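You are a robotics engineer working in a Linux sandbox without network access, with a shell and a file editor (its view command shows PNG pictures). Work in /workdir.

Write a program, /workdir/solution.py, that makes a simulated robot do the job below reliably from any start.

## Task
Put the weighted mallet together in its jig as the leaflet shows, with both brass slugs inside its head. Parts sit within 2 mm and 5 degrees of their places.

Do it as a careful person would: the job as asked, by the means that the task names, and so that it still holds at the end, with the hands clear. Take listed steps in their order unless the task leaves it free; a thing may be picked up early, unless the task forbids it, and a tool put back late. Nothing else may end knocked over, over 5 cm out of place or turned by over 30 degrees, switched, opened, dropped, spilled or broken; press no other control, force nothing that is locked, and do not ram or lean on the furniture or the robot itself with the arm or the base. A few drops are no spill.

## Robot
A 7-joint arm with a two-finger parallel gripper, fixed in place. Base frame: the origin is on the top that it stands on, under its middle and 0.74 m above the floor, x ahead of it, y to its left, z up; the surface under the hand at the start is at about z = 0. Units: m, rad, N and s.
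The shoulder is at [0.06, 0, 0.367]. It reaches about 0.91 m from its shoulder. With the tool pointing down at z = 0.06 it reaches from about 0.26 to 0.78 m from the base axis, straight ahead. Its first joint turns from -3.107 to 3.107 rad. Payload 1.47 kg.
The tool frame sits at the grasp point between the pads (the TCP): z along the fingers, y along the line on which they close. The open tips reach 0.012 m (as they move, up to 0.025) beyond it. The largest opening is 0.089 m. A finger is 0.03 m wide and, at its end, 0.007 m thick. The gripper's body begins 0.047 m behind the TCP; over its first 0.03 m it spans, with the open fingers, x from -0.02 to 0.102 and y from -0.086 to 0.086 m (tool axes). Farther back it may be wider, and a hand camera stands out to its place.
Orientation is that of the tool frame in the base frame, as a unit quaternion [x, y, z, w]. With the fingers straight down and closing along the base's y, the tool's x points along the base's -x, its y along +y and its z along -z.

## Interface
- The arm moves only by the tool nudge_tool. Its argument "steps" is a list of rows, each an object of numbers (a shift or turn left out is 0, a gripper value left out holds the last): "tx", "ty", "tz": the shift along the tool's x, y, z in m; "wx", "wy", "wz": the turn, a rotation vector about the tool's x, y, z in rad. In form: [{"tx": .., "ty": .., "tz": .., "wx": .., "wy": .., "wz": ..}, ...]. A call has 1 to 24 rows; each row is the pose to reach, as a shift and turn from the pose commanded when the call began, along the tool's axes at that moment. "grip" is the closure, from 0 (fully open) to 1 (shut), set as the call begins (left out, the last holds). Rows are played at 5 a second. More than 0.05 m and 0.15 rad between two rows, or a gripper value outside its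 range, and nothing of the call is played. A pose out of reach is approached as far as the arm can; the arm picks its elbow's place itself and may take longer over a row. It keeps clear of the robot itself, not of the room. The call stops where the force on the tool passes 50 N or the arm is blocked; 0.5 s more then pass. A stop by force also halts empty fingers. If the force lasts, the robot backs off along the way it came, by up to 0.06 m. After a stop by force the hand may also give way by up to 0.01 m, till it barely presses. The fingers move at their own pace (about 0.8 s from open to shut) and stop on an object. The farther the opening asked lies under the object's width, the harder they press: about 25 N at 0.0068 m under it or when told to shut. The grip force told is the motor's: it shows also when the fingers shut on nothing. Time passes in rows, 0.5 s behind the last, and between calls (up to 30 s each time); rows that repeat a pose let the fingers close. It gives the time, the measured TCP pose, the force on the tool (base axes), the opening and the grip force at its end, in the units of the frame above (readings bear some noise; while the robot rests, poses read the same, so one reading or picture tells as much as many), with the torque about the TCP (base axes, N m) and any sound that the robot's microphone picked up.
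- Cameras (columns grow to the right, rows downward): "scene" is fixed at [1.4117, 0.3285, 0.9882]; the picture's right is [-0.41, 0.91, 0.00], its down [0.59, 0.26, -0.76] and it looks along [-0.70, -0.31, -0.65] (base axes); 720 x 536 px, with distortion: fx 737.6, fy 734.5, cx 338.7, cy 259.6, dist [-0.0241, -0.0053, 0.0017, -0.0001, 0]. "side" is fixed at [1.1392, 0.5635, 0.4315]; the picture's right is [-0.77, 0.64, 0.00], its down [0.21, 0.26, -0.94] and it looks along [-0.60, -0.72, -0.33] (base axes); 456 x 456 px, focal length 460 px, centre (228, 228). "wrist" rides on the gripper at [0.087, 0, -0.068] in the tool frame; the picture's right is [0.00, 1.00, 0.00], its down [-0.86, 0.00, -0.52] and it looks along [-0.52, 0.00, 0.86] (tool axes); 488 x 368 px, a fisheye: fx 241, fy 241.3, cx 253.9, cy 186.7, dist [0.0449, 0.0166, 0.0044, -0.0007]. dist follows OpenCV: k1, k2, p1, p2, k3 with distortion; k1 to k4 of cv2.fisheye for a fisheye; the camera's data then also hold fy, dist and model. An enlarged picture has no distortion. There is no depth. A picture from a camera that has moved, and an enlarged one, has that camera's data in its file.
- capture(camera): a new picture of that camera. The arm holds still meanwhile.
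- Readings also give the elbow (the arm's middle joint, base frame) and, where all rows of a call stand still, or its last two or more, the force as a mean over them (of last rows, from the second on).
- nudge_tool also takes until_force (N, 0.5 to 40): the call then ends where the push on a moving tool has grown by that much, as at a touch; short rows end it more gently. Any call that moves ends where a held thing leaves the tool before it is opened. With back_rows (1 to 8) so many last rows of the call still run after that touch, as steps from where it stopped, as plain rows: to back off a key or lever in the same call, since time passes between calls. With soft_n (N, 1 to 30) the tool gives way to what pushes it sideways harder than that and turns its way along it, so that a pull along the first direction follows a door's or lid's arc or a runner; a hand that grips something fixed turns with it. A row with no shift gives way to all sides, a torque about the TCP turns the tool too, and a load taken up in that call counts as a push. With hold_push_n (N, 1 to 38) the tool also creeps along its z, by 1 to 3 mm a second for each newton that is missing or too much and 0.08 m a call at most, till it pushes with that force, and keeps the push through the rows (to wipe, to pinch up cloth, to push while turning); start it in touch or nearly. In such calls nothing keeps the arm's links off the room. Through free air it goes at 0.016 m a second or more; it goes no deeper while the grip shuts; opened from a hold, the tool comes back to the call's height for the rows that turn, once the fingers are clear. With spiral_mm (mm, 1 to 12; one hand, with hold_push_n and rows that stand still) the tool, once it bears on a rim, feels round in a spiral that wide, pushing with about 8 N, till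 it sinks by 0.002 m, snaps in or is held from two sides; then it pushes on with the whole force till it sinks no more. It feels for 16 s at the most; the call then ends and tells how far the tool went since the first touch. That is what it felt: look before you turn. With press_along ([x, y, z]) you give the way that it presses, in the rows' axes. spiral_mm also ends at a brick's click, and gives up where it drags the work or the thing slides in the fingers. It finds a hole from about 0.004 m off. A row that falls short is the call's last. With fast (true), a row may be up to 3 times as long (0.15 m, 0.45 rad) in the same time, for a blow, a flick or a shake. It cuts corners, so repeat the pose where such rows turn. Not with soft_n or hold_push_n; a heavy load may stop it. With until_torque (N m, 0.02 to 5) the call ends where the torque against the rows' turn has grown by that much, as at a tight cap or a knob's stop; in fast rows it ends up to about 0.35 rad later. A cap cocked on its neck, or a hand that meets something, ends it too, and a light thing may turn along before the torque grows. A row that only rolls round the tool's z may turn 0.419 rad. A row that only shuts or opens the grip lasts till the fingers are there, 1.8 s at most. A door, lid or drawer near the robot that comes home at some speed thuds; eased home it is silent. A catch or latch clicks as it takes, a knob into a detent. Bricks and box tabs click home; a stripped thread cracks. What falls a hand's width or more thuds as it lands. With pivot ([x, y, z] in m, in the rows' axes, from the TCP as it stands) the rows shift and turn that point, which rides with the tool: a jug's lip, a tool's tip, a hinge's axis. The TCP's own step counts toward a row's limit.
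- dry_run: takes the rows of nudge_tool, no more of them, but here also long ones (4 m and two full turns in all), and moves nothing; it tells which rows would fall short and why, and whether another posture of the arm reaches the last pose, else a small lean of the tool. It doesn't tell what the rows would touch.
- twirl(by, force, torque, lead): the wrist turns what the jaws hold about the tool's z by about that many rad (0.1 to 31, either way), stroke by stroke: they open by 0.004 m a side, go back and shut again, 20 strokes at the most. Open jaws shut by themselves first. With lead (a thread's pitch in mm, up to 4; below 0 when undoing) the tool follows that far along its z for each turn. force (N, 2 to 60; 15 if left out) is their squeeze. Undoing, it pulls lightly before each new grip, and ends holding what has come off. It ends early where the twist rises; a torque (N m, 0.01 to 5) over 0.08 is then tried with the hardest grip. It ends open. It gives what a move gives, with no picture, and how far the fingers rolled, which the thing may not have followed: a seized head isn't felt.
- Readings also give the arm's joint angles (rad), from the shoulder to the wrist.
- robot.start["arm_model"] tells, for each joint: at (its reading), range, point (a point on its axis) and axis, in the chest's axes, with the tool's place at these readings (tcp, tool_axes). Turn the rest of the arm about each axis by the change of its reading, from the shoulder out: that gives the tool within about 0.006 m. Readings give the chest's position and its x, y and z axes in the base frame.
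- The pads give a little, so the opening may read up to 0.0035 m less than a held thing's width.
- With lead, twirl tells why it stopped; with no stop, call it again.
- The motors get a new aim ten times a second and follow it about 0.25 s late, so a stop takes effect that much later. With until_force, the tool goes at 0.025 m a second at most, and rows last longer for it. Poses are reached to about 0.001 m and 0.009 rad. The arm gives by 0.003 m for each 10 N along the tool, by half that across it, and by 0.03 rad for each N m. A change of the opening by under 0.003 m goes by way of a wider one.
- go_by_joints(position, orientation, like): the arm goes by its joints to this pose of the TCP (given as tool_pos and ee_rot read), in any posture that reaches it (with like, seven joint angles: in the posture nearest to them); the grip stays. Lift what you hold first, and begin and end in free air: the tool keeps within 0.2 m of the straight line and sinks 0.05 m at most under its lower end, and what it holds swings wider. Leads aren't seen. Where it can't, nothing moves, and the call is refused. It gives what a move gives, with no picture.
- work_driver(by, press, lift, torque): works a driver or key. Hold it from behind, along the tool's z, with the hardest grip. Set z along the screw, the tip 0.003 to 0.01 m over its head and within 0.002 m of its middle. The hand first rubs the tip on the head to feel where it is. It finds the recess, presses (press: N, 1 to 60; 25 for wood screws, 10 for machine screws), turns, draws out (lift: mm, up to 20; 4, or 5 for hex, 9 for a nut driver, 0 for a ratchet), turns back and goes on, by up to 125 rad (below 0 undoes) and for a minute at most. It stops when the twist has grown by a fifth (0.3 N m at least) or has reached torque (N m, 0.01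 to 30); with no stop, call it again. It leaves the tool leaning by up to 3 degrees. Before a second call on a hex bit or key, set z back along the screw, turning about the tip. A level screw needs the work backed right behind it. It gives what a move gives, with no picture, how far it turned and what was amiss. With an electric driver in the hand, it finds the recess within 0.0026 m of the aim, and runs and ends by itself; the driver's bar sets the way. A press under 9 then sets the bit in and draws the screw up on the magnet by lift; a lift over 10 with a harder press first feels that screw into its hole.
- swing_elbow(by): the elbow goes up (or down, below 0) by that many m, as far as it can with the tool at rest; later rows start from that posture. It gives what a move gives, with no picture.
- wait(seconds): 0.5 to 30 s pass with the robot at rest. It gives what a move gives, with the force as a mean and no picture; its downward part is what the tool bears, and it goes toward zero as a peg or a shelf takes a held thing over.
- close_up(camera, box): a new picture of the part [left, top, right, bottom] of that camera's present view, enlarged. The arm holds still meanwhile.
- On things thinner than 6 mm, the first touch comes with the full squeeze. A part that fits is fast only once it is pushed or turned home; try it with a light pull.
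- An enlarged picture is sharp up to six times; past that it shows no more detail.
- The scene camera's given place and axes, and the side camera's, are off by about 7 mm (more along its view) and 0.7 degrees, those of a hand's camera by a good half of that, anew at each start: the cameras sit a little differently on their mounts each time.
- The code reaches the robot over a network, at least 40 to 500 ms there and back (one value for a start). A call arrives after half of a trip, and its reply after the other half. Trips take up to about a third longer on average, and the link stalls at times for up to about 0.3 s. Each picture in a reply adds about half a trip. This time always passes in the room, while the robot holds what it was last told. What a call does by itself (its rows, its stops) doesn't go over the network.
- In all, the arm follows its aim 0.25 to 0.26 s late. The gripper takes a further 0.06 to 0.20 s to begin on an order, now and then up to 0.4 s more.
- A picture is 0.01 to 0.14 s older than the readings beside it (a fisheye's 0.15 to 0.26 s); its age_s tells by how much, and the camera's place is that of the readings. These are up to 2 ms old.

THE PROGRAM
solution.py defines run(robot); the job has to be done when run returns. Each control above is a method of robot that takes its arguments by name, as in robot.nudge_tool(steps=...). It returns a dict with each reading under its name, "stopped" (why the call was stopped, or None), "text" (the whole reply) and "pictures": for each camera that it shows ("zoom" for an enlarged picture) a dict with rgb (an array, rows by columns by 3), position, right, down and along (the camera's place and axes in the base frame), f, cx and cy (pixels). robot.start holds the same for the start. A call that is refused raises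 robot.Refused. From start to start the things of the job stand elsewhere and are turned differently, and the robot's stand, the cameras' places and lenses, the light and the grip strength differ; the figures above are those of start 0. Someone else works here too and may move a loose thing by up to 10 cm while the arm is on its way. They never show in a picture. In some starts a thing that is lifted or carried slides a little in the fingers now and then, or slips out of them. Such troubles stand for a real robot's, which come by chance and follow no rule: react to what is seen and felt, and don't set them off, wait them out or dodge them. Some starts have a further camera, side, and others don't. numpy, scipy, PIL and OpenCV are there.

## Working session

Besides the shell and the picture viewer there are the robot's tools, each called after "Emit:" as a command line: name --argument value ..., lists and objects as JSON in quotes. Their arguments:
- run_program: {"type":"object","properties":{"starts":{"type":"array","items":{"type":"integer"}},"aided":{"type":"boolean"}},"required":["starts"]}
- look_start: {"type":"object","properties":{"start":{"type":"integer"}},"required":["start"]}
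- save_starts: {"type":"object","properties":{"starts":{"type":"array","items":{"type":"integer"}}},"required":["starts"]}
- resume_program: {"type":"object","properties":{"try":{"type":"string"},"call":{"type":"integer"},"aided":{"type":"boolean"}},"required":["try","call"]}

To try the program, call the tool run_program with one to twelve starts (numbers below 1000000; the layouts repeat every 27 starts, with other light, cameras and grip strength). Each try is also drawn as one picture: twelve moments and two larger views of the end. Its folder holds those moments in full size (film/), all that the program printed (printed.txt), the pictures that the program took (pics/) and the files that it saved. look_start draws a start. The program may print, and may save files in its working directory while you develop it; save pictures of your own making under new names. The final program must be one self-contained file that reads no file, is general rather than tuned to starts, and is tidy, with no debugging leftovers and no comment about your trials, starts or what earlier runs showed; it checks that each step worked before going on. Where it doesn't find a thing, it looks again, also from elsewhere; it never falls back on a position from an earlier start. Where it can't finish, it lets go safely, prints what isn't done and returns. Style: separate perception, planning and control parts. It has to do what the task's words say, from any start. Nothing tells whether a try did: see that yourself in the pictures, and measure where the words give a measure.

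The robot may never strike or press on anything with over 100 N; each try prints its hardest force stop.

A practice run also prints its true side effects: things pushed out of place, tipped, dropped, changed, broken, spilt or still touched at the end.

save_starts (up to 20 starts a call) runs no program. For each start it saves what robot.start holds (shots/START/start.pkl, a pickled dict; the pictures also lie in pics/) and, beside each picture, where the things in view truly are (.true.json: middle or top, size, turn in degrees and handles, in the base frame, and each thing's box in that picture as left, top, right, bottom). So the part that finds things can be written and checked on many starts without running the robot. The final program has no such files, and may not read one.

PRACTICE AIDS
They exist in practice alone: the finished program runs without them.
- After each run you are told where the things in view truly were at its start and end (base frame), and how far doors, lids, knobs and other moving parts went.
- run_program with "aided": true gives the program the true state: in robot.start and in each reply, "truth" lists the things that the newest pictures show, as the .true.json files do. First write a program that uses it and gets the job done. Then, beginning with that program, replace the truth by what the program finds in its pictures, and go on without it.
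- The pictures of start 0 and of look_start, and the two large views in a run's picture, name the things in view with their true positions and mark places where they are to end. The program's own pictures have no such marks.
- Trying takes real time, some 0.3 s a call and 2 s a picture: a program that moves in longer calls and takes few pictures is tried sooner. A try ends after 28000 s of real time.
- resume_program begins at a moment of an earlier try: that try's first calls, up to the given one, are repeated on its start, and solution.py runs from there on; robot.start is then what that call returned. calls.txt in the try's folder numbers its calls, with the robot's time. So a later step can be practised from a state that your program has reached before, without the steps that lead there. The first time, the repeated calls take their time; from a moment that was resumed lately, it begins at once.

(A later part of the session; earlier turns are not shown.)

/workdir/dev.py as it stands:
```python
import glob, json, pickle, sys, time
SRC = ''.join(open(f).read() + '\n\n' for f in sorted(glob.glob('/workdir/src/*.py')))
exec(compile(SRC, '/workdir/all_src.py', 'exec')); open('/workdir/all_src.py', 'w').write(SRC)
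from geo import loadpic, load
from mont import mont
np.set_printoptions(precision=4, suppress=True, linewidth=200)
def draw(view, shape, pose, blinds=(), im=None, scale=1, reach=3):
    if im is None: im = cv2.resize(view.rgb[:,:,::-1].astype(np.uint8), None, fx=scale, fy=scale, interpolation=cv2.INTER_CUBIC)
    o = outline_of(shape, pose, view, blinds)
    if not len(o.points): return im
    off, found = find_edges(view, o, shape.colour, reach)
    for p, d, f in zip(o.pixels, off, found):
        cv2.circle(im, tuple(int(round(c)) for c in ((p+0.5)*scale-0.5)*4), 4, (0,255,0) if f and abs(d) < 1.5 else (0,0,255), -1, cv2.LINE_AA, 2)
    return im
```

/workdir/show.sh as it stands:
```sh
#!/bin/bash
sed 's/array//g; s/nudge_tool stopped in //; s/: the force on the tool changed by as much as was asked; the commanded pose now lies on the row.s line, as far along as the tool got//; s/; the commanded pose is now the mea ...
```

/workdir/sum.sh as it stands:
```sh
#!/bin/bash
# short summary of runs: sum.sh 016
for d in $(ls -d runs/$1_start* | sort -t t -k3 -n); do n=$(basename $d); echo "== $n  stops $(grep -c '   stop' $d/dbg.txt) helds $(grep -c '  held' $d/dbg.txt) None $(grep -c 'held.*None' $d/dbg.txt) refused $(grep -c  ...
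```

Emit:
run_program --starts '[58,60,64,67,69,71,72,73,93,92,63,59]' --aided true

```text
start 58: the program ran to its end; ended at 566 s after 331 calls; force stops 0; side effects: none; picture: runs/035_start58/film.png
truly, at the start (base frame, m): mallet cheek middle [0.262, -0.207, 0.008], turned 40.0 degrees; mallet cheek middle [0.573, -0.321, 0.008], turned 26.0 degrees; mallet core middle [0.791, -0.358, 0.012], turned -10.0 degrees; brass slug middle [0.395, 0.143, 0.012], turned -28.0 degrees; mallet core middle [0.678, -0.148, 0.012], turned 57.0 degrees; brass slug middle [0.23, 0.022, 0.012], turned 30.0 degrees; maple dowel middle [0.246, 0.095, 0.033], turned 139.0 degrees; maple dowel middle [0.214, 0.123, 0.033], turned 139.0 degrees; maple dowel middle [0.182, 0.151, 0.033], turned 139.0 degrees; maple dowel middle [0.151, 0.178, 0.033], turned 139.0 degrees; mallet handle middle [0.561, -0.499, 0.012], turned 135.0 degrees
truly, at the end (base frame, m): mallet cheek middle [0.456, -0.209, 0.06], turned 135.0 degrees; mallet cheek middle [0.456, -0.208, 0.02], turned -45.0 degrees; mallet core middle [0.429, -0.236, 0.04], turned 135.0 degrees; brass slug middle [0.429, -0.235, 0.04], turned -79.0 degrees; mallet core middle [0.484, -0.181, 0.04], turned 135.0 degrees; brass slug middle [0.484, -0.181, 0.04], turned 12.0 degrees; maple dowel middle [0.47, -0.168, 0.04], turned 125.0 degrees; maple dowel middle [0.497, -0.194, 0.04], turned 169.0 degrees; maple dowel middle [0.442, -0.249, 0.04], turned 146.0 degrees; maple dowel middle [0.416, -0.223, 0.04], turned 169.0 degrees; mallet handle middle [0.385, -0.138, 0.04], turned 135.0 degrees
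The mallet is put together.

start 60: the program ran to its end; ended at 550 s after 385 calls; force stops 0; side effects: none; picture: runs/035_start60/film.png
truly, at the start (base frame, m): mallet cheek middle [0.267, 0.208, 0.008], turned -97.0 degrees; mallet cheek middle [0.531, 0.501, 0.008], turned 69.0 degrees; mallet core middle [0.705, 0.362, 0.012], turned -123.0 degrees; brass slug middle [0.187, -0.051, 0.012], turned -133.0 degrees; mallet core middle [0.536, 0.327, 0.012], turned -34.0 degrees; brass slug middle [0.489, -0.051, 0.012], turned 46.0 degrees; maple dowel middle [0.254, -0.094, 0.033], turned -99.0 degrees; maple dowel middle [0.247, -0.136, 0.033], turned -99.0 degrees; maple dowel middle [0.241, -0.177, 0.033], turned -99.0 degrees; maple dowel middle [0.234, -0.219, 0.033], turned -99.0 degrees; mallet handle middle [0.733, 0.237, 0.012], turned -153.0 degrees
truly, at the end (base frame, m): mallet cheek middle [0.491, 0.173, 0.02], turned -135.0 degrees; mallet cheek middle [0.491, 0.173, 0.06], turned 45.0 degrees; mallet core middle [0.519, 0.146, 0.04], turned 45.0 degrees; brass slug middle [0.518, 0.145, 0.04], turned -80.0 degrees; mallet core middle [0.464, 0.2, 0.04], turned 46.0 degrees; brass slug middle [0.464, 0.2, 0.04], turned 82.0 degrees; maple dowel middle [0.477, 0.214, 0.04], turned -56.0 degrees; maple dowel middle [0.451, 0.187, 0.04], turned -102.0 degrees; maple dowel middle [0.532, 0.159, 0.04], turned -146.0 degrees; maple dowel middle [0.505, 0.133, 0.04], turned -124.0 degrees; mallet handle middle [0.42, 0.102, 0.04], turned -135.0 degrees; mallet leaflet middle [0.68, -0.096, 0.133], turned -131.0 degrees
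left core: the fingers did not close on the core
left core: the core has left the fingers
The mallet is put together.

start 64: the program ran to its end; ended at 492 s after 362 calls; force stops 0; side effects: none; picture: runs/035_start64/film.png
truly, at the start (base frame, m): mallet cheek middle [0.699, -0.228, 0.008], turned -130.0 degrees; mallet cheek middle [0.549, -0.062, 0.008], turned -170.0 degrees; mallet core middle [0.785, -0.382, 0.012], turned 44.0 degrees; brass slug middle [0.293, -0.241, 0.012], turned 145.0 degrees; mallet core middle [0.66, -0.34, 0.012], turned 0.0 degrees; brass slug middle [0.213, -0.146, 0.012], turned 148.0 degrees; maple dowel middle [0.314, 0.084, 0.033], turned 98.0 degrees; maple dowel middle [0.308, 0.126, 0.033], turned 98.0 degrees; maple dowel middle [0.303, 0.168, 0.033], turned 98.0 degrees; maple dowel middle [0.297, 0.209, 0.033], turned 98.0 degrees; mallet handle middle [0.528, -0.579, 0.012], turned -54.0 degrees
truly, at the end (base frame, m): mallet cheek middle [0.456, -0.208, 0.06], turned 135.0 degrees; mallet cheek middle [0.456, -0.208, 0.02], turned 135.0 degrees; mallet core middle [0.429, -0.236, 0.04], turned -46.0 degrees; brass slug middle [0.484, -0.181, 0.04], turned 166.0 degrees; mallet core middle [0.484, -0.181, 0.04], turned -44.0 degrees; brass slug middle [0.429, -0.236, 0.04], turned 146.0 degrees; maple dowel middle [0.497, -0.194, 0.04], turned 169.0 degrees; maple dowel middle [0.47, -0.168, 0.04], turned 146.0 degrees; maple dowel middle [0.442, -0.249, 0.04], turned 33.0 degrees; maple dowel middle [0.416, -0.222, 0.04], turned 33.0 degrees; mallet handle middle [0.385, -0.138, 0.04], turned 135.0 degrees; mallet leaflet middle [0.172, -0.388, 0.133], turned 133.0 degrees
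lower cheek: the cheek has left the fingers
The mallet is put together.

start 67: the program ran to its end; ended at 677 s after 386 calls; force stops 0; side effects: none; picture: runs/035_start67/film.png
truly, at the start (base frame, m): mallet cheek middle [0.442, 0.164, 0.008], turned -121.0 degrees; mallet cheek middle [0.5, 0.379, 0.008], turned 6.0 degrees; mallet core middle [0.293, 0.355, 0.012], turned -69.0 degrees; brass slug middle [0.349, -0.177, 0.012], turned -18.0 degrees; mallet core middle [0.709, 0.202, 0.012], turned 85.0 degrees; maple dowel middle [0.098, -0.233, 0.033], turned -153.0 degrees; maple dowel middle [0.061, -0.252, 0.033], turned -153.0 degrees; maple dowel middle [0.023, -0.271, 0.033], turned -153.0 degrees; maple dowel middle [-0.014, -0.29, 0.033], turned -153.0 degrees; mallet handle middle [0.628, 0.031, 0.012], turned 174.0 degrees; mallet leaflet middle [0.457, -0.28, 0.133], turned -141.0 degrees
truly, at the end (base frame, m): mallet cheek middle [0.35, 0.031, 0.02], turned -135.0 degrees; mallet cheek middle [0.35, 0.032, 0.06], turned -135.0 degrees; mallet core middle [0.323, 0.058, 0.04], turned -136.0 degrees; brass slug middle [0.323, 0.058, 0.04], turned 11.0 degrees; mallet core middle [0.378, 0.004, 0.04], turned -135.0 degrees; maple dowel middle [0.336, 0.072, 0.04], turned -34.0 degrees; maple dowel middle [0.31, 0.046, 0.04], turned -56.0 degrees; maple dowel middle [0.391, 0.017, 0.04], turned -79.0 degrees; maple dowel middle [0.364, -0.009, 0.04], turned -34.0 degrees; mallet handle middle [0.278, -0.041, 0.04], turned -135.0 degrees; mallet leaflet middle [0.457, -0.28, 0.133], turned -141.0 degrees
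upper cheek: the cheek has left the fingers
The mallet is put together.

start 69: the program ran to its end; ended at 758 s after 482 calls; force stops 0; side effects: none; picture: runs/035_start69/film.png
truly, at the start (base frame, m): mallet cheek middle [0.511, 0.457, 0.008], turned 121.0 degrees; mallet cheek middle [0.417, 0.321, 0.008], turned 174.0 degrees; mallet core middle [0.654, 0.363, 0.012], turned -147.0 degrees; brass slug middle [0.463, -0.062, 0.012], turned 127.0 degrees; mallet core middle [0.792, 0.272, 0.012], turned 126.0 degrees; brass slug middle [0.157, -0.012, 0.012], turned 54.0 degrees; maple dowel middle [0.224, -0.186, 0.033], turned -160.0 degrees; maple dowel middle [0.184, -0.2, 0.033], turned -160.0 degrees; maple dowel middle [0.145, -0.214, 0.033], turned -160.0 degrees; maple dowel middle [0.105, -0.229, 0.033], turned -160.0 degrees; mallet handle middle [0.701, 0.139, 0.012], turned 122.0 degrees; mallet leaflet middle [0.619, -0.18, 0.133], turned -138.0 degrees
truly, at the end (base frame, m): mallet cheek middle [0.421, 0.103, 0.06], turned 45.0 degrees; mallet cheek middle [0.421, 0.103, 0.02], turned -135.0 degrees; mallet core middle [0.394, 0.131, 0.04], turned 45.0 degrees; mallet core middle [0.449, 0.076, 0.04], turned -136.0 degrees; maple dowel middle [0.407, 0.144, 0.04], turned -146.0 degrees; maple dowel middle [0.381, 0.117, 0.04], turned -123.0 degrees; maple dowel middle [0.462, 0.089, 0.04], turned -147.0 degrees; maple dowel middle [0.435, 0.063, 0.04], turned -123.0 degrees; mallet handle middle [0.35, 0.032, 0.04], turned -135.0 degrees; mallet leaflet middle [0.619, -0.18, 0.133], turned -138.0 degrees
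truly, parts that move: brown mailer left inner wall turns from 90 (shut) to 0 (open) degrees: 0 at the start, 0 to 0 on the way, 0 at the end; brown mailer left outer wall turns from 90 (shut) to 0 (open) degrees: 0 at the start, 0 to 0 on the way, 0 at the end; brown mailer left back ear turns from 90 (shut) to 0 (open) degrees: 0 at the start, 0 to 0 on the way, 0 at the end; brown mailer left front ear turns from 90 (shut) to 0 (open) degrees: -0 at the start, -0 to -0 on the way, -0 at the end; brown mailer left wall top turns from 90 (shut) to 0 (open) degrees: 0 at the start, 0 to 0 on the way, 0 at the end
handle: the handle is not home
The mallet is put together.

start 71: the program ran to its end; ended at 586 s after 318 calls; force stops 0; side effects: none; picture: runs/035_start71/film.png
truly, at the start (base frame, m): mallet cheek middle [0.29, -0.164, 0.008], turned 54.0 degrees; mallet cheek middle [0.626, -0.165, 0.008], turned 107.0 degrees; mallet core middle [0.795, -0.364, 0.012], turned -75.0 degrees; brass slug middle [0.401, 0.074, 0.012], turned 83.0 degrees; mallet core middle [0.69, -0.273, 0.012], turned -151.0 degrees; brass slug middle [0.364, 0.234, 0.012], turned -155.0 degrees; maple dowel middle [0.249, 0.103, 0.033], turned 119.0 degrees; maple dowel middle [0.229, 0.14, 0.033], turned 119.0 degrees; maple dowel middle [0.209, 0.177, 0.033], turned 119.0 degrees; maple dowel middle [0.188, 0.214, 0.033], turned 119.0 degrees; mallet handle middle [0.593, -0.467, 0.012], turned 121.0 degrees; mallet leaflet middle [0.247, -0.397, 0.133], turned 144.0 degrees
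truly, at the end (base frame, m): mallet cheek middle [0.455, -0.138, 0.02], turned 135.0 degrees; mallet cheek middle [0.455, -0.136, 0.06], turned 135.0 degrees; mallet core middle [0.428, -0.164, 0.04], turned 135.0 degrees; brass slug middle [0.483, -0.11, 0.04], turned 11.0 degrees; mallet core middle [0.483, -0.11, 0.04], turned 135.0 degrees; brass slug middle [0.428, -0.165, 0.04], turned 147.0 degrees; maple dowel middle [0.496, -0.123, 0.04], turned -153.0 degrees; maple dowel middle [0.47, -0.097, 0.04], turned 169.0 degrees; maple dowel middle [0.441, -0.177, 0.04], turned 127.0 degrees; maple dowel middle [0.415, -0.151, 0.04], turned 124.0 degrees; mallet handle middle [0.385, -0.065, 0.04], turned 135.0 degrees; mallet leaflet middle [0.247, -0.397, 0.133], turned 144.0 degrees
The mallet is put together.

start 72: the program ran to its end; ended at 522 s after 375 calls; force stops 0; side effects: none; picture: runs/035_start72/film.png
truly, at the start (base frame, m): mallet cheek middle [0.743, -0.405, 0.008], turned -152.0 degrees; mallet cheek middle [0.556, -0.206, 0.008], turned 124.0 degrees; mallet core middle [0.837, -0.209, 0.012], turned -99.0 degrees; brass slug middle [0.295, 0.315, 0.012], turned -62.0 degrees; mallet core middle [0.706, -0.203, 0.012], turned -116.0 degrees; brass slug middle [0.189, -0.061, 0.012], turned -41.0 degrees; maple dowel middle [0.26, 0.118, 0.033], turned 118.0 degrees; maple dowel middle [0.24, 0.155, 0.033], turned 118.0 degrees; maple dowel middle [0.22, 0.192, 0.033], turned 118.0 degrees; maple dowel middle [0.2, 0.229, 0.033], turned 118.0 degrees; mallet handle middle [0.576, -0.412, 0.012], turned 136.0 degrees; dowel rack middle [0.23, 0.174, 0.011], turned 118.0 degrees
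truly, at the end (base frame, m): mallet cheek middle [0.456, -0.137, 0.06], turned 135.0 degrees; mallet cheek middle [0.457, -0.138, 0.02], turned 135.0 degrees; mallet core middle [0.429, -0.165, 0.04], turned 135.0 degrees; brass slug middle [0.429, -0.165, 0.04], turned -144.0 degrees; mallet core middle [0.483, -0.11, 0.04], turned -45.0 degrees; brass slug middle [0.484, -0.11, 0.04], turned -41.0 degrees; maple dowel middle [0.497, -0.123, 0.04], turned -169.0 degrees; maple dowel middle [0.47, -0.097, 0.04], turned 35.0 degrees; maple dowel middle [0.442, -0.178, 0.04], turned 123.0 degrees; maple dowel middle [0.416, -0.152, 0.04], turned 101.0 degrees; mallet handle middle [0.385, -0.066, 0.04], turned 135.0 degrees
rear right dowel: the dowel has left the fingers
rear right dowel: the arm was stopped (the held thing left the tool; the commanded pose is now the measured one)
The mallet is put together.

start 73: the program ran to its end; ended at 477 s after 341 calls; force stops 0; side effects: none; picture: runs/035_start73/film.png
truly, at the start (base frame, m): mallet cheek middle [0.513, -0.435, 0.008], turned 139.0 degrees; mallet cheek middle [0.383, -0.577, 0.008], turned -179.0 degrees; mallet core middle [0.226, -0.775, 0.012], turned -13.0 degrees; brass slug middle [0.476, -0.035, 0.012], turned -96.0 degrees; mallet core middle [0.376, -0.717, 0.012], turned 96.0 degrees; brass slug middle [0.392, 0.128, 0.012], turned -56.0 degrees; maple dowel middle [0.206, -0.003, 0.033], turned 63.0 degrees; maple dowel middle [0.225, 0.035, 0.033], turned 63.0 degrees; maple dowel middle [0.244, 0.072, 0.033], turned 63.0 degrees; maple dowel middle [0.263, 0.11, 0.033], turned 63.0 degrees; mallet handle middle [0.15, -0.565, 0.012], turned 96.0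 degrees; mallet leaflet middle [-0.007, -0.455, 0.133], turned 90.0 degrees
truly, at the end (base frame, m): mallet cheek middle [0.274, -0.37, 0.02], turned 90.0 degrees; mallet cheek middle [0.274, -0.37, 0.06], turned 90.0 degrees; mallet core middle [0.236, -0.371, 0.04], turned -91.0 degrees; brass slug middle [0.313, -0.37, 0.04], turned -151.0 degrees; mallet core middle [0.313, -0.37, 0.04], turned -89.0 degrees; brass slug middle [0.236, -0.37, 0.04], turned -146.0 degrees; maple dowel middle [0.313, -0.389, 0.04], turned 12.0 degrees; maple dowel middle [0.313, -0.352, 0.04], turned 11.0 degrees; maple dowel middle [0.236, -0.389, 0.04], turned 33.0 degrees; maple dowel middle [0.236, -0.352, 0.04], turned 33.0 degrees; mallet handle middle [0.274, -0.27, 0.04], turned 90.0 degrees; mallet leaflet middle [-0.007, -0.455, 0.133], turned 90.0 degrees
lower cheek: the fingers met something on their way to the cheek
The mallet is put together.

start 93: the program ran to its end; ended at 850 s after 485 calls; force stops 0; side effects: none; picture: runs/035_start93/film.png
truly, at the start (base frame, m): mallet cheek middle [0.148, 0.315, 0.008], turned -49.0 degrees; mallet cheek middle [0.032, 0.49, 0.008], turned -18.0 degrees; mallet core middle [0.156, 0.5, 0.012], turned 163.0 degrees; brass slug middle [-0.028, -0.174, 0.012], turned -162.0 degrees; mallet core middle [0.245, 0.521, 0.012], turned 63.0 degrees; brass slug middle [0.164, -0.161, 0.012], turned -62.0 degrees; maple dowel middle [0.289, -0.199, 0.033], turned -101.0 degrees; maple dowel middle [0.281, -0.24, 0.033], turned -101.0 degrees; maple dowel middle [0.273, -0.282, 0.033], turned -101.0 degrees; maple dowel middle [0.265, -0.323, 0.033], turned -101.0 degrees; mallet handle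 middle [0.343, 0.554, 0.012], turned 91.0 degrees; mallet leaflet middle [0.541, 0.074, 0.133], turned -82.0 degrees
truly, at the end (base frame, m): mallet cheek middle [0.225, 0.17, 0.02], turned -90.0 degrees; mallet cheek middle [0.226, 0.17, 0.06], turned -90.0 degrees; mallet core middle [0.187, 0.17, 0.04], turned 90.0 degrees; brass slug middle [0.264, 0.17, 0.04], turned 13.0 degrees; mallet core middle [0.264, 0.17, 0.04], turned 90.0 degrees; brass slug middle [0.187, 0.17, 0.04], turned 70.0 degrees; maple dowel middle [0.187, 0.188, 0.04], turned 11.0 degrees; maple dowel middle [0.187, 0.151, 0.04], turned -11.0 degrees; maple dowel middle [0.264, 0.189, 0.04], turned -56.0 degrees; maple dowel middle [0.264, 0.152, 0.04], turned -78.0 degrees; mallet handle middle [0.227, 0.068, 0.04], turned -90.0 degrees; mallet leaflet middle [0.541, 0.074, 0.133], turned -82.0 degrees
right core: the core has left the fingers
right core: the core has left the fingers
right core: the core has left the fingers
The mallet is put together.

start 92: the program ran to its end; ended at 482 s after 350 calls; force stops 0; side effects: none; picture: runs/035_start92/film.png
truly, at the start (base frame, m): mallet cheek middle [0.21, -0.107, 0.008], turned 96.0 degrees; mallet cheek middle [0.21, 0.09, 0.008], turned 67.0 degrees; mallet core middle [0.422, 0.219, 0.012], turned -80.0 degrees; brass slug middle [0.668, -0.249, 0.012], turned -108.0 degrees; mallet core middle [0.209, 0.271, 0.012], turned -44.0 degrees; brass slug middle [0.458, -0.425, 0.012], turned 104.0 degrees; maple dowel middle [0.676, -0.316, 0.033], turned -33.0 degrees; maple dowel middle [0.711, -0.339, 0.033], turned -33.0 degrees; maple dowel middle [0.747, -0.362, 0.033], turned -33.0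 degrees; maple dowel middle [0.782, -0.384, 0.033], turned -33.0 degrees; mallet handle middle [0.446, 0.019, 0.012], turned -45.0 degrees; mallet leaflet middle [0.659, 0.016, 0.133], turned -42.0 degrees
truly, at the end (base frame, m): mallet cheek middle [0.393, -0.074, 0.02], turned 135.0 degrees; mallet cheek middle [0.392, -0.073, 0.06], turned 135.0 degrees; mallet core middle [0.365, -0.101, 0.04], turned 135.0 degrees; brass slug middle [0.366, -0.102, 0.04], turned -124.0 degrees; mallet core middle [0.42, -0.046, 0.04], turned -45.0 degrees; brass slug middle [0.42, -0.047, 0.04], turned 124.0 degrees; maple dowel middle [0.352, -0.088, 0.04], turned -169.0 degrees; maple dowel middle [0.379, -0.114, 0.04], turned 146.0 degrees; maple dowel middle [0.407, -0.033, 0.04], turned -147.0 degrees; maple dowel middle [0.433, -0.059, 0.04], turned -147.0 degrees; mallet handle middle [0.464, -0.146, 0.04], turned -46.0 degrees; mallet leaflet middle [0.659, 0.016, 0.133], turned -42.0 degrees
The mallet is put together.

start 63: the program ran to its end; ended at 584 s after 340 calls; force stops 0; side effects: none; picture: runs/035_start63/film.png
truly, at the start (base frame, m): mallet cheek middle [0.321, 0.306, 0.008], turned -117.0 degrees; mallet cheek middle [0.564, 0.294, 0.008], turned -170.0 degrees; mallet core middle [0.653, 0.132, 0.012], turned -178.0 degrees; brass slug middle [0.213, -0.001, 0.012], turned -75.0 degrees; mallet core middle [0.872, 0.105, 0.012], turned 65.0 degrees; brass slug middle [-0.101, 0.224, 0.012], turned -109.0 degrees; maple dowel middle [0.121, 0.266, 0.033], turned 146.0 degrees; maple dowel middle [0.086, 0.289, 0.033], turned 146.0 degrees; maple dowel middle [0.052, 0.313, 0.033], turned 146.0 degrees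; maple dowel middle [0.017, 0.336, 0.033], turned 146.0 degrees; mallet handle middle [0.655, 0.025, 0.012], turned 177.0 degrees; dowel rack middle [0.069, 0.301, 0.011], turned 146.0 degrees
truly, at the end (base frame, m): mallet cheek middle [0.42, 0.125, 0.02], turned 180.0 degrees; mallet cheek middle [0.42, 0.125, 0.06], turned 180.0 degrees; mallet core middle [0.42, 0.086, 0.04], turned 180.0 degrees; brass slug middle [0.42, 0.164, 0.04], turned -82.0 degrees; mallet core middle [0.42, 0.163, 0.04], turned 0.0 degrees; brass slug middle [0.42, 0.087, 0.04], turned -178.0 degrees; maple dowel middle [0.439, 0.164, 0.04], turned 144.0 degrees; maple dowel middle [0.402, 0.164, 0.04], turned 129.0 degrees; maple dowel middle [0.439, 0.086, 0.04], turned 58.0 degrees; maple dowel middle [0.402, 0.087, 0.04], turned 57.0 degrees; mallet handle middle [0.319, 0.125, 0.04], turned -180.0 degrees; mallet leaflet middle [0.392, -0.146, 0.133], turned -176.0 degrees
right core: the fingers did not close on the core
The mallet is put together.

start 59: the program ran to its end; ended at 400 s after 317 calls; force stops 0; side effects: none; picture: runs/035_start59/film.png
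truly, at the start (base frame, m): mallet cheek middle [0.534, 0.365, 0.008], turned 71.0 degrees; mallet cheek middle [0.643, 0.235, 0.008], turned 165.0 degrees; mallet core middle [0.674, 0.371, 0.012], turned 150.0 degrees; brass slug middle [0.046, 0.275, 0.012], turned -167.0 degrees; mallet core middle [0.739, 0.03, 0.012], turned 138.0 degrees; brass slug middle [0.121, 0.307, 0.012], turned -66.0 degrees; maple dowel middle [0.212, 0.415, 0.033], turned 180.0 degrees; maple dowel middle [0.17, 0.415, 0.033], turned 180.0 degrees; maple dowel middle [0.128, 0.415, 0.033], turned 180.0 degrees; maple dowel middle [0.086, 0.415, 0.033], turned 180.0 degrees; mallet handle middle [0.683, 0.118, 0.012], turned 176.0 degrees; mallet leaflet middle [0.381, -0.076, 0.133], turned -169.0 degrees
truly, at the end (base frame, m): mallet cheek middle [0.42, 0.225, 0.02], turned 0.0 degrees; mallet cheek middle [0.42, 0.225, 0.06], turned 180.0 degrees; mallet core middle [0.42, 0.263, 0.04], turned 0.0 degrees; brass slug middle [0.42, 0.186, 0.04], turned 101.0 degrees; mallet core middle [0.42, 0.186, 0.04], turned 180.0 degrees; brass slug middle [0.42, 0.263, 0.04], turned -109.0 degrees; maple dowel middle [0.439, 0.263, 0.04], turned 146.0 degrees; maple dowel middle [0.402, 0.263, 0.04], turned 146.0 degrees; maple dowel middle [0.439, 0.186, 0.04], turned 125.0 degrees; maple dowel middle [0.402, 0.186, 0.04], turned 124.0 degrees; mallet handle middle [0.319, 0.224, 0.04], turned -180.0 degrees; mallet leaflet middle [0.381, -0.076, 0.133], turned -169.0 degrees
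The mallet is put together.
```

```bash
cd /workdir && cat measure.py; ./sum.sh 035 170 14; ls runs/035_start93
```

```text
from dev import *
P0 = dict(top=12, sh=9, sx=28.5, sy=63, st=10, ly=44, sxs=12, bev=2, bevz=3, hx=18, hy=38.5, hr=5.3, cr=5.3, cb=9.5, cx=18, cw=56, cl=125, ct=16, kw=56, kl=48, kt=24, dr=5, db=1.2, dl=56,
          rx0=225, rx1=250, ry=30, rz=28, px0=-55, px1=265, py=85, h0=-143.5, h1=-131, h2=-73, h3=-61, h4=-27, h5=50, h6=124, h7=139, h8=143.5, wc=19, wn=14, w4=14, w5=14, w6=17.5, w7=16, w8=10, hb=1, ox=0.8, oy=0.8, sr=9, sb=1, sl=23)
def shapes(P):
    p = {k: v/1000 for k, v in P.items()}; g = type('o', (), p)
    pieces = []
    z0, z1 = g.top, g.top+g.sh
    for a in (-1, 1):
        for b in (-1, 1):
            prof = [(0, z0), (g.st, z0), (g.st, z1), (g.bev, z1), (0, z1-g.bevz)]
            pieces.append([(a*(g.sx+u), b*y, z) for u, z in prof for y in (g.ly, g.sy+g.st)])
            pieces.append([(a*x, b*(g.sy+u), z) for u, z in prof for x in (g.sxs, g.sx)])
    pieces.append(block((g.rx0, -g.ry, z0), (g.rx1, g.ry, g.rz)))
    return dict(jig=Shape('jig', 'blue', pieces), plate=Shape('plate', 'grey', [block((g.px0, -g.py, 0), (g.px1, g.py, g.top))]),
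      cheek=Shape('cheek', 'walnut', [block((-g.cw/2,-g.cl/2,0), (g.cw/2,g.cl/2,g.ct))], [(a*g.hx, b*g.hy, g.hr) for a in (-1,1) for b in (-1,1)], None, g.oy),
      core=Shape('core', 'red', [block((-g.kw/2,-g.kl/2,0), (g.kw/2,g.kl/2,g.kt))], [(-g.cx,0,g.cr),(g.cx,0,g.cr),(0,0,g.cb)], None, g.ox),
      handle=Shape('handle', 'maple', [np.array(bar(st, 0.024, g.hb)) + [0,0,0.012] for st in ([(g.h0,g.wc-.003),(g.h0+.003,g.wc),(g.h1,g.wc)], [(g.h1-.002,g.wn),(g.h2+.002,g.wn)], [(g.h2,g.wc),(g.h3,g.wc),(g.h4,g.w4)], [(g.h4-.002,g.w4),(g.h5+.002,g.w5)], [(g.h5,g.w5),(g.h6,g.w6),(g.h7,g.w7),(g.h8,g.w8)])]),
      dowel=Shape('dowel', 'maple', [rod(g.dr, g.dl, g.db) + [0,0,0.005+g.dl/2]]), slug=Shape('slug', 'brass', [rod(g.sr, g.sl, g.sb) + [0,0,g.sl/2]]))
MOUNT = pose_of((0.087, 0, -0.068), Rotation.from_matrix(np.array([[0,1,0],[-.856,0,-.517],[-.517,0,.856]]).T).as_matrix())
def mk(p):
    v = View(p, bench_tint=np.array([-0.07,-0.08], np.float32))
    tool = v.pose @ inverse(MOUNT)
    v.blinds = [Box.between((-.02, s*.04, -.06), (.02, s*.062, .017)).at(tool) for s in (-1,1)]
    return v
L4 = pickle.load(open('runs/004_start0/log.pkl','rb'))
obs = [(mk(e['pic']), ['jig','plate']) for e in L4[:12]]
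z = lambda n: mk(loadpic(f'runs/005_start0/pics/{n}_zoom.png'))
obs += [(z(n), ['jig','plate']) for n in '003 014 022 032 041 046 005 006 007 008 016 017 025 026 027 035 036'.split()]
obs += [(z(n), ['cheek','plate']) for n in '051 056 061'.split()] + [(z(n), ['core']) for n in '066 071 076'.split()] + [(z(n), ['dowel','slug']) for n in '096 101 105'.split()]
L7 = pickle.load(open('runs/007_start0/log.pkl','rb'))
obs += [(mk(L7[i]['pic']), ['handle']) for i in (0,1,2,3,4,6)]
poses = dict(jig=[0.5204,-0.1744,np.pi], handle=[0.789,-0.350,140*DEG], cheek=[0.536,-0.022,62*DEG], core=[0.736,0.088,-143*DEG], dowel=[0.172,-0.246,0], slug=[0.216,-0.29,0])
keys = list(P0); names = list(poses)
x = np.r_[np.zeros(8), np.array([np.array(poses[n])*1000 for n in names]).ravel(), [P0[k] for k in keys], np.zeros(6*len(obs))]
x0 = x.copy(); x[:6] = [-1.77,-.9,7.3,1.9,-6.5,-.9]; nP = 8+3*len(names)
sig = np.r_[[5]*3, [8]*3, .5, .5, [30]*3*len(names), [0.05 if k in ('cl','ct','kt','dl','h0','h8') else 10 for k in keys], ([0.25]*3+[1.0]*3)*len(obs)]
c0 = np.array([v.centre for v,_ in obs])
def unpack(x):
    S = shapes(dict(zip(keys, x[nP:nP+len(keys)])))
    W = {n: flat_pose(x[8+3*i]/1e3, x[9+3*i]/1e3, 0, x[10+3*i]/1e3) for i, n in enumerate(names)}; W['plate'] = W['jig']
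    C = nudged(np.eye(4), x[:6]/1e3)
    for i, (v, _) in enumerate(obs):
        v.pose = v.given_pose @ C @ nudged(np.eye(4), x[nP+len(keys)+6*i:][:6]/1e3); v.centre = c0[i] + x[6:8]
    return S, W
if __name__ == '__main__':
  for it, reach in enumerate([3,2,1.5,1,1,1,.6,.6]):
    S, W = unpack(x); data = []
    for v, ns in obs:
        for n in ns:
            o = outline_of(S[n], W[n], v, S['cheek'].boxes_at(W['cheek']) if n=='plate' else ())
            if not len(o.points): continue
            win = int(np.clip(reach*1e-3*v.focal[0]/0.17, 2, 70))
            off, f = find_edges(v, o, S[n].colour, win)
            data.append((v, n, o.links[f], o.pixels[f]+off[f,None]*o.normals[f], o.normals[f], max(.3*win, .7)))
    def res(x):
        S, W = unpack(x); r = []
        for v, n, l, px, nr, sc in data:
            c = S[n].corners; a, b = c[l[:,0].astype(int)], c[l[:,1].astype(int)]
            r.append(((v.project(moved(W[n], a+(b-a)*l[:,2:]))-px)*nr).sum(1)/sc if len(l) else [])
        return np.concatenate(r)
    r0 = res(x); nG = nP+len(keys); J = np.zeros((len(r0), len(x)))
    for k in range(nG): d = x.copy(); d[k] += .01; J[:,k] = (res(d)-r0)/.01
    own = np.concatenate([np.full(len(d[2]), [id(v) for v,_ in obs].index(id(d[0]))) for d in data])
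    for k in range(6):
        d = x.copy(); d[nG+k::6] += .01; J[np.arange(len(r0)), nG+6*own+k] = (res(d)-r0)/.01
    st = np.zeros(len(x))
    for _ in range(8):
        w = 1/(1+(r0+J@st)**2)**1.5/4
        st = -np.linalg.solve((J.T*w)@J+np.diag(1/sig**2), (J.T*w)@r0+(x-x0)/sig**2)
    x = x+st
  print('median px', np.median(np.abs(res(x)))*.7, 'mount', x[:8]); print({n: x[8+3*i:11+3*i].round(2).tolist() for i,n in enumerate(names)})
  print({k: round(float(v),2) for k, v in zip(keys, x[nP:])}); E = x[nG:].reshape(-1,6); print('per view', E[:18].std(0))
  S, W = unpack(x); pickle.dump(x, open('v/x.pkl','wb'))
  ims = []
  for v, ns in [obs[i] for i in (16,30,32,33,36,38,39,40,41,43)]:
    im = None
    for n in ns: im = draw(v, S[n], W[n], im=im)
    ims.append(im)
  mont(ims, 'v/a.png', 5, 380)
== 035_start58  stops 5 helds 15 None 0 refused 0 [331 566s] end real 647 cpu 89
300 525s seated handle True sup 0.99 n 261 -0.2 -0.5 -0.1 0.5 0.6 -0.6
== 035_start59  stops 3 helds 15 None 0 refused 0 [317 399s] end real 495 cpu 39
285 364s seated handle True sup 1.00 n 261 0.1 -0.6 -0.2 -0.1 1.3 4. 
== 035_start60  stops 4 helds 15 None 0 refused 0 [385 550s] end real 584 cpu 65
203 300s !! left core: the fingers did not close on the core
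221 327s !! left core: the core has left the fingers
239 352s fallen core True sup 0.99 n 718 jig -270.5 -71.8 12. tilt 0 e -0.7 -0.4 -0. true tilt 0 cpu 2.1
343 498s seated handle True sup 0.98 n 257 0.2 0.2 -0.3 -1. 1. -7. 
== 035_start63  stops 1 helds 15 None 0 refused 0 [340 583s] end real 574 cpu 53
168 292s !! right core: the fingers did not close on the core
307 534s seated handle True sup 0.99 n 250 -0.1 -0.1 -0.2 -0. 1.1 2.3
== 035_start64  stops 3 helds 15 None 0 refused 0 [362 492s] end real 558 cpu 59
52 76s !! lower cheek: the cheek has left the fingers
83 106s fallen cheek True sup 0.92 n 586 jig 1.8 -42.6 26.9 tilt 6 e 0.2 0.7 -0.1 true tilt 6 cpu 2.0
330 454s seated handle True sup 0.99 n 225 0.8 -1.2 -0.3 1.8 2.2 2.8
== 035_start67  stops 10 helds 17 None 0 refused 0 [386 677s] end real 707 cpu 59
301 545s seated handle False sup 0.97 n 241 -0.4 -1.9 -0.2 -0.5 0.5 -7.4
307 552s seated handle False sup 0.98 n 237 -0.3 -1.7 0. -0. -0. -6.5
312 558s seated handle False sup 1.00 n 227 -0.1 -2.2 -0.1 -1.7 2. -6.4
318 567s seated handle True sup 0.98 n 188 -0.3 -0.9 -0.1 1.5 -0.9 -4.7
330 592s !! upper cheek: the cheek has left the fingers
346 614s fallen cheek True sup 0.95 n 558 jig -347.1 -144.1 8. tilt 0 e 0. -0.6 -0. true tilt 0 cpu 1.7
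== 035_start69  stops 2 helds 18 None 0 refused 0 [482 758s] end real 815 cpu 111
285 438s seated handle False sup 0.88 n 248 1.4 0.9 -0.1 -0.4 -0. 1.5
291 444s seated handle False sup 0.98 n 241 1.5 1. 0.2 0.1 -0.8 2.6
296 450s seated handle False sup 0.99 n 221 2. 1.1 0.1 -0.2 0.2 2.5
302 459s seated handle False sup 0.99 n 217 1.6 0.9 0.3 -0.1 0.1 3.9
319 483s fallen handle False sup 0.35 n 217 jig 737.2 129.5 133.7 tilt 72 e -361.1 -542.1 93.7 true tilt 0 cpu 4.8
324 498s fallen handle False sup 0.07 n 323 jig 694.6 117.2 159.4 tilt 80 e -339.7 -503.4 119.4 true tilt 0 cpu 5.5
343 531s fallen handle False sup 0.51 n 332 jig 683.9 -126.7 19.1 tilt 80 e -504.3 -323.1 -20.9 true tilt 0 cpu 4.1
347 540s fallen handle False sup 0.40 n 433 jig 666.5 -173.6 3.5 tilt 56 e -525.1 -277.7 -36.5 true tilt 0 cpu 5.7
367 574s fallen handle False sup 0.87 n 349 jig -614.7 -88.2 -4.7 tilt 29 e 442.4 566.6 -44.7 true tilt 0 cpu 4.6
372 588s fallen handle False sup 0.86 n 475 jig -614.4 -87.3 -4.3 tilt 30 e 442.8 565.8 -44.3 true tilt 0 cpu 5.7
389 618s fallen handle False sup 0.42 n 202 jig -565.6 -228.7 33.2 tilt 39 e 308.4 631.4 -6.8 true tilt 0 cpu 5.0
394 631s fallen handle False sup 0.25 n 285 jig -557.3 -229.2 42.9 tilt 43 e 302.2 625.9 2.9 true tilt 0 cpu 4.7
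411 658s fallen handle True sup 0.99 n 276 jig 99.8 0.8 40.1 tilt 1 e -0.7 -1. 0.1 true tilt 0 cpu 4.4
411 658s !! handle: the handle is not home
== 035_start71  stops 5 helds 15 None 0 refused 0 [318 585s] end real 631 cpu 71
286 536s seated handle True sup 1.00 n 275 0.6 1.5 -0.1 1. 1.1 -8.3
== 035_start72  stops 6 helds 16 None 0 refused 0 [375 522s] end real 588 cpu 59
108 152s !! rear right dowel: the dowel has left the fingers
109 154s !! rear right dowel: the arm was stopped the held thing left the tool
143 186s fallen dowel True sup 0.93 n 213 jig 128.3 -108.7 5. tilt 90 e 0.8 0.3 0. true tilt 90 cpu 2.8
333 470s seated handle True sup 0.98 n 260 0.9 0.4 -0.2 0.5 0.6 -2.5
== 035_start73  stops 4 helds 19 None 0 refused 0 [341 477s] end real 546 cpu 68
50 68s !! lower cheek: the fingers met something on their way to the cheek
309 439s seated handle True sup 0.99 n 259 0.2 -1. -0.2 1.3 0.1 1.8
== 035_start92  stops 6 helds 15 None 0 refused 4 [350 482s] end real 622 cpu 59
307 430s seated handle True sup 0.94 n 265 0. -0.6 -0.1 0.2 0.2 -12.1
== 035_start93  stops 5 helds 16 None 0 refused 4 [485 849s] end real 871 cpu 126
190 311s !! right core: the core has left the fingers
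209 337s fallen core True sup 0.75 n 745 jig -319.9 -56.6 12. tilt 0 e 0.1 -0.9 0. true tilt 0 cpu 2.0
220 362s !! right core: the core has left the fingers
239 388s fallen core True sup 0.79 n 735 jig -293.6 -25.6 12. tilt 0 e 0.1 -1.2 0. true tilt 0 cpu 1.9
251 415s !! right core: the core has left the fingers
284 460s fallen core True sup 0.89 n 771 jig -90.9 -0.3 18.3 tilt 14 e 0.1 -0.9 0.3 true tilt 13 cpu 2.3
358 593s detour slug True cpu 31
366 634s detour slug True cpu 10
449 792s seated handle True sup 1.00 n 189 1.4 -0.6 -0. 0.4 0. 3. 
calls.txt
dbg.txt
film
film.png
log.pkl
pics
printed.txt
solution.py
```

```bash
cd /workdir && for s in 67 69 71 93 64 73 72; do echo == $s; ./show.sh 035_start$s 200 | awk '/take handle True/{p=1} p{print} /seated handle/{if(p){p=0}}' | head -16; done; cat debug.py | cut -c1-330
```

```text
== 67
279 498s take handle True tilt 20 w 27.7 cost 0.7 
283 502s held sup 0.94 n 236 -0.3 -0.1 0.5 0.7 e -0.3 0. 0. 
287 506s held sup 0.94 n 239 -0.2 0.1 0. 1.5 e -0.5 -0.4 0.4
289 512s stop row 13 F -0.8 -0.2 -1.1
292 532s held sup 0.94 n 233 -0.6 -0.3 -0.9 -7.6 e -0.9 -0.9 0.2
293 535s stop row 3 F -0.3 2.0 5.7
294 537s stop row 3 F 0.4 1.9 5.3
295 538s stop row 2 F -0.4 -0.4 4.4
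296 539s stop row 2 F -0.8 1.5 0.7
297 541s stop row 1 F -1.1 0.9 2.8
297 541s release at 103.9 0.9 40. F -1.1 0.9 2.8
301 545s seated handle False sup 0.97 n 241 -0.4 -1.9 -0.2 -0.5 0.5 -7.4
== 69
267 419s take handle True tilt 10 w 27.6 cost 0.8 
271 423s held sup 0.93 n 242 -0. -0.3 -0.6 1.3 e -1.3 -0.4 0.6
275 426s held sup 0.90 n 244 -0. -0. -0. 1.1 e -0.9 -0.4 0.2
279 432s held sup 0.91 n 230 -2. -0.4 1.3 -7. e -2.8 -1.4 -0.7
281 435s release at 101.7 -0. 40. F -1.1 -0.9 -1.6
285 438s seated handle False sup 0.88 n 248 1.4 0.9 -0.1 -0.4 -0. 1.5
423 680s take handle True tilt 10 w 27.4 cost 0.5 
427 683s held sup 0.94 n 230 0.2 -0.3 -0.8 5.6 e -0.3 -0.4 1. 
431 685s held sup 0.92 n 233 -0.2 0. 0.8 2.6 e -0.6 -0.9 0.9
433 690s stop row 13 F -0.5 -0.3 1.3
434 696s stop row 3: it sank and bears again or is held from two sides F -0.1 -0.1 0.3
436 696s held sup 0.94 n 220 -1.9 0.1 -0. 57. e -2.8 -1.5 -0.4
437 698s release at 101.4 -0.3 40.1 F 0.8 -0.8 -2.1
441 701s seated handle False sup 0.86 n 244 1. 1.6 -0.1 0.1 -0.1 -2.3
== 71
263 489s take handle True tilt 0 w 27.6 cost 1.4 
268 495s held sup 0.91 n 218 0.3 -0.6 -0.3 3.6 e 0.2 0.3 0.2
272 498s held sup 0.94 n 220 -0.3 0.6 0.1 -2. e -0.3 0.4 0.6
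274 504s stop row 12 F 0.4 -0.1 -1.5
277 524s held sup 0.95 n 222 0.6 -0.3 -1.9 -27. e 0.2 0.3 1.6
278 527s stop row 3 F 0.5 -0.4 -0.5
279 529s stop row 3 F 0.0 0.1 0.5
281 532s stop row 2 F 0.5 0.1 -1.4
282 533s stop row 2 F -0.3 1.0 1.5
282 533s release at 101.9 -0.6 41.6 F -0.3 1. 1.5
286 536s seated handle True sup 1.00 n 275 0.6 1.5 -0.1 1. 1.1 -8.3
== 93
427 762s take handle True tilt 50 w 27.8 cost 0.9 
433 773s held sup 0.91 n 148 -0.9 0.6 2.8 12.1 e -0.3 -0.8 -2.5
437 777s held sup 0.92 n 149 -0.8 0.2 0.8 10.4 e -1. -0.6 -3.7
441 780s held sup 0.90 n 149 0.1 -0.3 0. -3.2 e -0.7 -0.1 -1.8
445 787s held sup 0.90 n 149 -0.1 0. 0.1 9.7 e -0.5 -0.1 -1.8
445 787s release at 102.3 0.2 39.2 F 0.5 0.4 -0.6
449 792s seated handle True sup 1.00 n 189 1.4 -0.6 -0. 0.4 0. 3. 
== 64
311 421s take handle True tilt 20 w 27.5 cost 1.0 
316 428s held sup 0.97 n 241 -1. -0.7 0.4 -0.9 e 0.4 0.9 0.3
320 430s held sup 0.96 n 240 0.1 -0.4 0. 1.2 e 0.3 1.3 -0.2
322 434s stop row 12 F -1.1 -0.1 0.4
323 450s stop row 3: it sank and bears again or is held from two sides F -0.7 0.7 0.1
325 450s held sup 0.94 n 226 -2.3 0.3 -1.9 71.9 e -0.7 2.4 0.3
326 452s release at 101. -0.2 40.3 F 1.3 1.2 0.1
330 454s seated handle True sup 0.99 n 225 0.8 -1.2 -0.3 1.8 2.2 2.8
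== 73
292 424s take handle True tilt 0 w 27.8 cost 0.3 
296 428s held sup 0.95 n 212 -0.8 -1. 1.4 10.2 e 0.7 0.2 -1.4
300 429s held sup 0.97 n 212 -0.3 0.2 -0.2 -1.1 e 0.6 0.7 -0.9
304 435s held sup 0.98 n 198 -1.2 0.3 -0.4 -13.8 e 1. 1.5 -0.1
305 436s release at 101.7 0.4 39.6 F 0. 0.8 0.3
309 439s seated handle True sup 0.99 n 259 0.2 -1. -0.2 1.3 0.1 1.8
== 72
312 448s take handle True tilt 0 w 27.7 cost 0.6 
317 453s held sup 0.82 n 210 0.3 -0.7 0.2 12.9 e 1. 0.4 -0.1
321 455s held sup 0.89 n 211 -0.2 0.2 -0.1 -4.5 e 1. 0.7 0.3
325 462s held sup 0.85 n 209 -0.8 0.3 -0.9 -16.1 e -0.1 1. 1. 
328 466s stop row 2 F 0.5 0.0 0.3
329 467s release at 101.4 -0.3 40.9 F 0.6 -0.2 0.1
333 470s seated handle True sup 0.98 n 260 0.9 0.4 -0.2 0.5 0.6 -2.5


# ---- development only
import time as _time, pickle as _pickle, traceback as _tb
np.set_printoptions(precision=1, suppress=True, linewidth=200)
_S = dict(t=0.0, truth=[], n=0, log=[], pics=0)


class _Spy:
    def __init__(self, robot):
        self._r = robot; self.start = robot.start; self.Refused = robot.Refused; self._see(robot.start)
    def _see(self, r):
        _S['t'] = r.get('time', _S['t']); _S['truth'] = r.get('truth') or _S['truth']
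    def __getattr__(self, name):
        def call(**kw):
            _S['n'] += 1
            try: r = getattr(self._r, name)(**kw)
            except self.Refused as e:
                P('REFUSED', name, e, [np.round(v, 3).tolist() for v in kw.values()] if name == 'go_by_joints' else '', 'from', _S['job'].hand.arm.pose[:3,3].round(3).tolist(), _S['job'].hand.arm.joints.round(3).tolist()); raise
            self._see(r)
            if r.get('stopped'): P('   stop', name, r['stopped'], 'F', r.get('ft_force'))
            if 'would fall short' in r: P('   dry', r['would fall short'][:150])
            for k in r:
                if 'sound' in k or 'hear' in k or 'microphone' in k: P('   SOUND', k, r[k])
            return r
        return call


def P(*a):
    with open('dbg.txt', 'a') as f: _print(f"[{_S['n']} {_S['t']:.0f}s]", *a, file=f)


_print = print
def print(*a):
    P('!!', *a); _print(*a)


def _err(shape, pose):
    c = [np.array(t['centre']) for t in _S['truth'] if t['name'].split()[-1] == shape.name]
    return min(((pose[:3, 3] - p) * 1e3 for p in c), key=np.linalg.norm) if c else None


def _wrap(owner, name, after):
    old = owner[name] if isinstance(owner, dict) else getattr(owner, name)
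    def new(*a, **k):
        t = _time.process_time(); r = old(*a, **k); _S['cpu'] = _time.process_time() - t
        after(r, *a, **k); return r
    if isinstance(owner, dict): owner[name] = new
    else: setattr(owner, name, new)


def _lastfit(r, shape, guess, views, *a, **k):
    _S['fit', shape.name] = _S['last'] = (r, guess, views)
def _fs(shape=None):
    f = _S.get(('fit', shape.name) if shape else 'last', (Fit(None),))[0]; return 'sup %.2f n %d' % (f.support, f.count)
def _keep(tag, shape):
    if ('fit', shape.name) not in _S: return
    fit, guess, views = _S['fit', shape.name]
    _S['log'].append(dict(tag=tag, n=_S['n'], shape=shape.name, guess=guess, pose=fit.pose, views=[(v.given_pose, v.pose, [(b.pose, b.half, b.rounding) for b in v.blinds], v.focal) for v in views],
                          tint=np.median(_S['job'].eyes.tints['wrist'], 0), tool=_S['job'].hand.arm.pose, truth=_S['truth'],
                          world=[(b.pose, b.half, b.rounding) for b in _S['job'].world.blinds()]))
def _scan(r, eyes, view):
    now = {id(t): t for t in eyes.world.things() if t not in eyes.world.built}; old = _S.get('known', {})
    new = [f'+{t.shape.name}{t.position[:2].round(3).tolist()}{"" if abs(t.pose[2,2])>.9 else "LYING"} e{_err(t.shape, t.pose)}' for k, t in now.items() if k not in old]
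    new += [f'-{t.shape.name}' for k, t in old.items() if k not in now and k != _S.get('taken')]
    _S['known'] = now
    if new: P('scan', view.camera, 'cpu %.1f' % _S['cpu'], ' '.join(new))
def _take(r, hand, thing, pick):
    if r: _S['taken'] = id(thing)
    P('take', thing.shape.name, r, 'tilt %.0f' % (np.arccos(min(-pick.path[2][2, 2], 1)) / DEG), 'w %.1f' % (hand.arm.opening * 1e3), 'cost %.1f' % pick.cost, 'tight' * (pick.hold.play < 0.005))
def _held(r, eyes, shape, in_hand):
    _keep('held', shape); P('  held', _fs(shape), None if r is None else (twist_to(in_hand, r)[[0, 1, 2, 4]] * 1e3, 'e', _err(shape, eyes.arm.pose @ r)))
def _seated(r, eyes, shape, pose):
    if shape is not SLUG: _keep('seated', shape)
    P('  seated', shape.name, r is not None, *(() if shape is SLUG else (_fs(shape), twist_to(pose, _S['fit', shape.name][0].pose) * 1e3)))
def _measure(r, eyes, thing, wide):
    _keep('measure', thing.shape); P('  measure', r, _fs(thing.shape), 'e', _err(thing.shape, thing.pose))
def _fallen(r, eyes, shape, place, views):
    w = eyes.world
    if ('fit', shape.name) in _S:
        _S['fit', shape.name] = (_S['ff'], pose_of(place), views); _keep('fallen', shape)
        _S['log'][-1]['things'] = [(t.shape.name, t.pose, t.doubt, t in w.built) for t in w.things()]; _S['log'][-1]['fix'] = (w.jig, w.leaflet, w.wall)
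    f = _S['ff']; t = [t for t in _S['truth'] if t['name'].endswith(shape.name)]
    t = min(t, key=lambda t: np.linalg.norm(t['centre'] - place)) if t else {}
    P('  fallen', shape.name, r is not None, 'sup %.2f n %d' % (f.support, f.count), 'jig', (inverse(w.jig) @ f.pose)[:3, 3] * 1e3, 'tilt %.0f' % (np.arccos(abs(f.pose[2, 2])) / DEG), 'e', _err(shape, f.pose), 'true tilt', t.get('tilt'), 'cpu %.1f' % _S['cpu'])
def _backdrop(r, eyes, views):
    w = eyes.world; l = inverse(w.jig) @ w.leaflet; a = inverse(w.jig) @ w.wall if w.wall is not None else np.eye(4)
    P('backdrop', r, _fs(), 'leaflet', (l[:2, 3] * 1e3), round(yaw_of(l) / DEG), 'e', _err(LEAFLET, w.leaflet @ pose_of((0, 0, .133))), 'wall', round(np.linalg.norm(a[:2, 3]), 3), round(yaw_of(a) / DEG), 'cpu %.1f' % _S['cpu'])
_wrap(globals(), 'fit_outline', _lastfit)
_wrap(globals(), 'fit_held', lambda r, shape, guess, tool, views, w: _lastfit(r, shape, guess, views))
_wrap(Eyes, 'scan', _scan); _wrap(Hand, 'take', _take); _wrap(Eyes, 'held', _held); _wrap(Eyes, 'seated', _seated); _wrap(Eyes, 'measure', _measure); _wrap(Eyes, 'spot_backdrop', _backdrop)
_wrap(Eyes, 'sight_jig', lambda r, e, v: P('sight', r, _fs(), twist_to(np.eye(4), e.mount) * 1e3, 'jig', e.world.jig[:2, 3] * 1e3, '%.2f' % (yaw_of(e.world.jig) / DEG), 'doubt %.1f' % (e.mount_doubt * 1e3)))
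_wrap(Job, '__init__', lambda r, job, robot: _S.update(job=job))
_wrap(globals(), 'fit_fallen', lambda r, *a: _S.update(ff=r)); _wrap(Eyes, 'fallen', _fallen)
_wrap(Eyes, 'suspects', lambda r, e, shape, v: P('  suspects', v.camera, shape.name, [p[:2].round(3).tolist() for p in r[:4]]))
_wrap(Planner, 'detour', lambda r, p, thing, *a: P('  detour', thing.shape.name, r[0] is not None, 'cpu %.0f' % _S['cpu']))
_old_open = Arm.set_opening
def _open(arm, opening):
    job = _S['job']
    if job.hand.load and opening > 0:
        P('  release at', (inverse(job.world.jig) @ arm.pose @ job.hand.load.pose)[:3, 3] * 1e3, 'F', arm.force)
    _old_open(arm, opening)
Arm.set_opening = _open
DROPS = 0.0
_rng = None
_old_bring = Hand.bring
def _bring(hand, berth):
    """test only: lose the part somewhere on its way"""
    global _rng
    _rng = _rng or np.random.default_rng(int(abs(hand.world.jig[0, 3]) * 1e7) % 100000)
    key = ('dropped', len(_S['job'].done))
    if key not in _S and _rng.random() < DROPS:
        _S[key] = True
        place = hand.access_to(berth)
        if place:
            share = min(_rng.uniform(0, 1.25), 1)
            route = hand.planner.route(hand.arm.joints, place.joints, hand.balls())
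            if route is not None:
                nodes = np.vstack([hand.arm.joints, route]); d = np.r_[0, np.cumsum(distance_of(nodes[1:], nodes[:-1]))]
                q = np.array([np.interp(share * d[-1], d, nodes[:, k]) for k in range(7)])
                hand.travel(hand.planner.kinematics.forward(q)[0][0], q)
                P('DROP', hand.load.shape.name, 'share %.2f' % share, (inverse(hand.world.jig) @ hand.arm.pose @ hand.load.pose)[:3, 3] * 1e3)
                _old_open(hand.arm, hand.load.width + 0.012); _old_open(hand.arm, 0); hand.check_load()
    return _old_bring(hand, berth)
Hand.bring = _bring
_run = run
def run(robot):
    t = _time.time()
    try: _run(_Spy(robot))
    except Exception: P('CRASH', _tb.format_exc()[-1500:])
    _pickle.dump(_S['log'], open('log.pkl', 'wb'))
    P('end real %.0f cpu %.0f' % (_time.time() - t, _time.process_time()))
```

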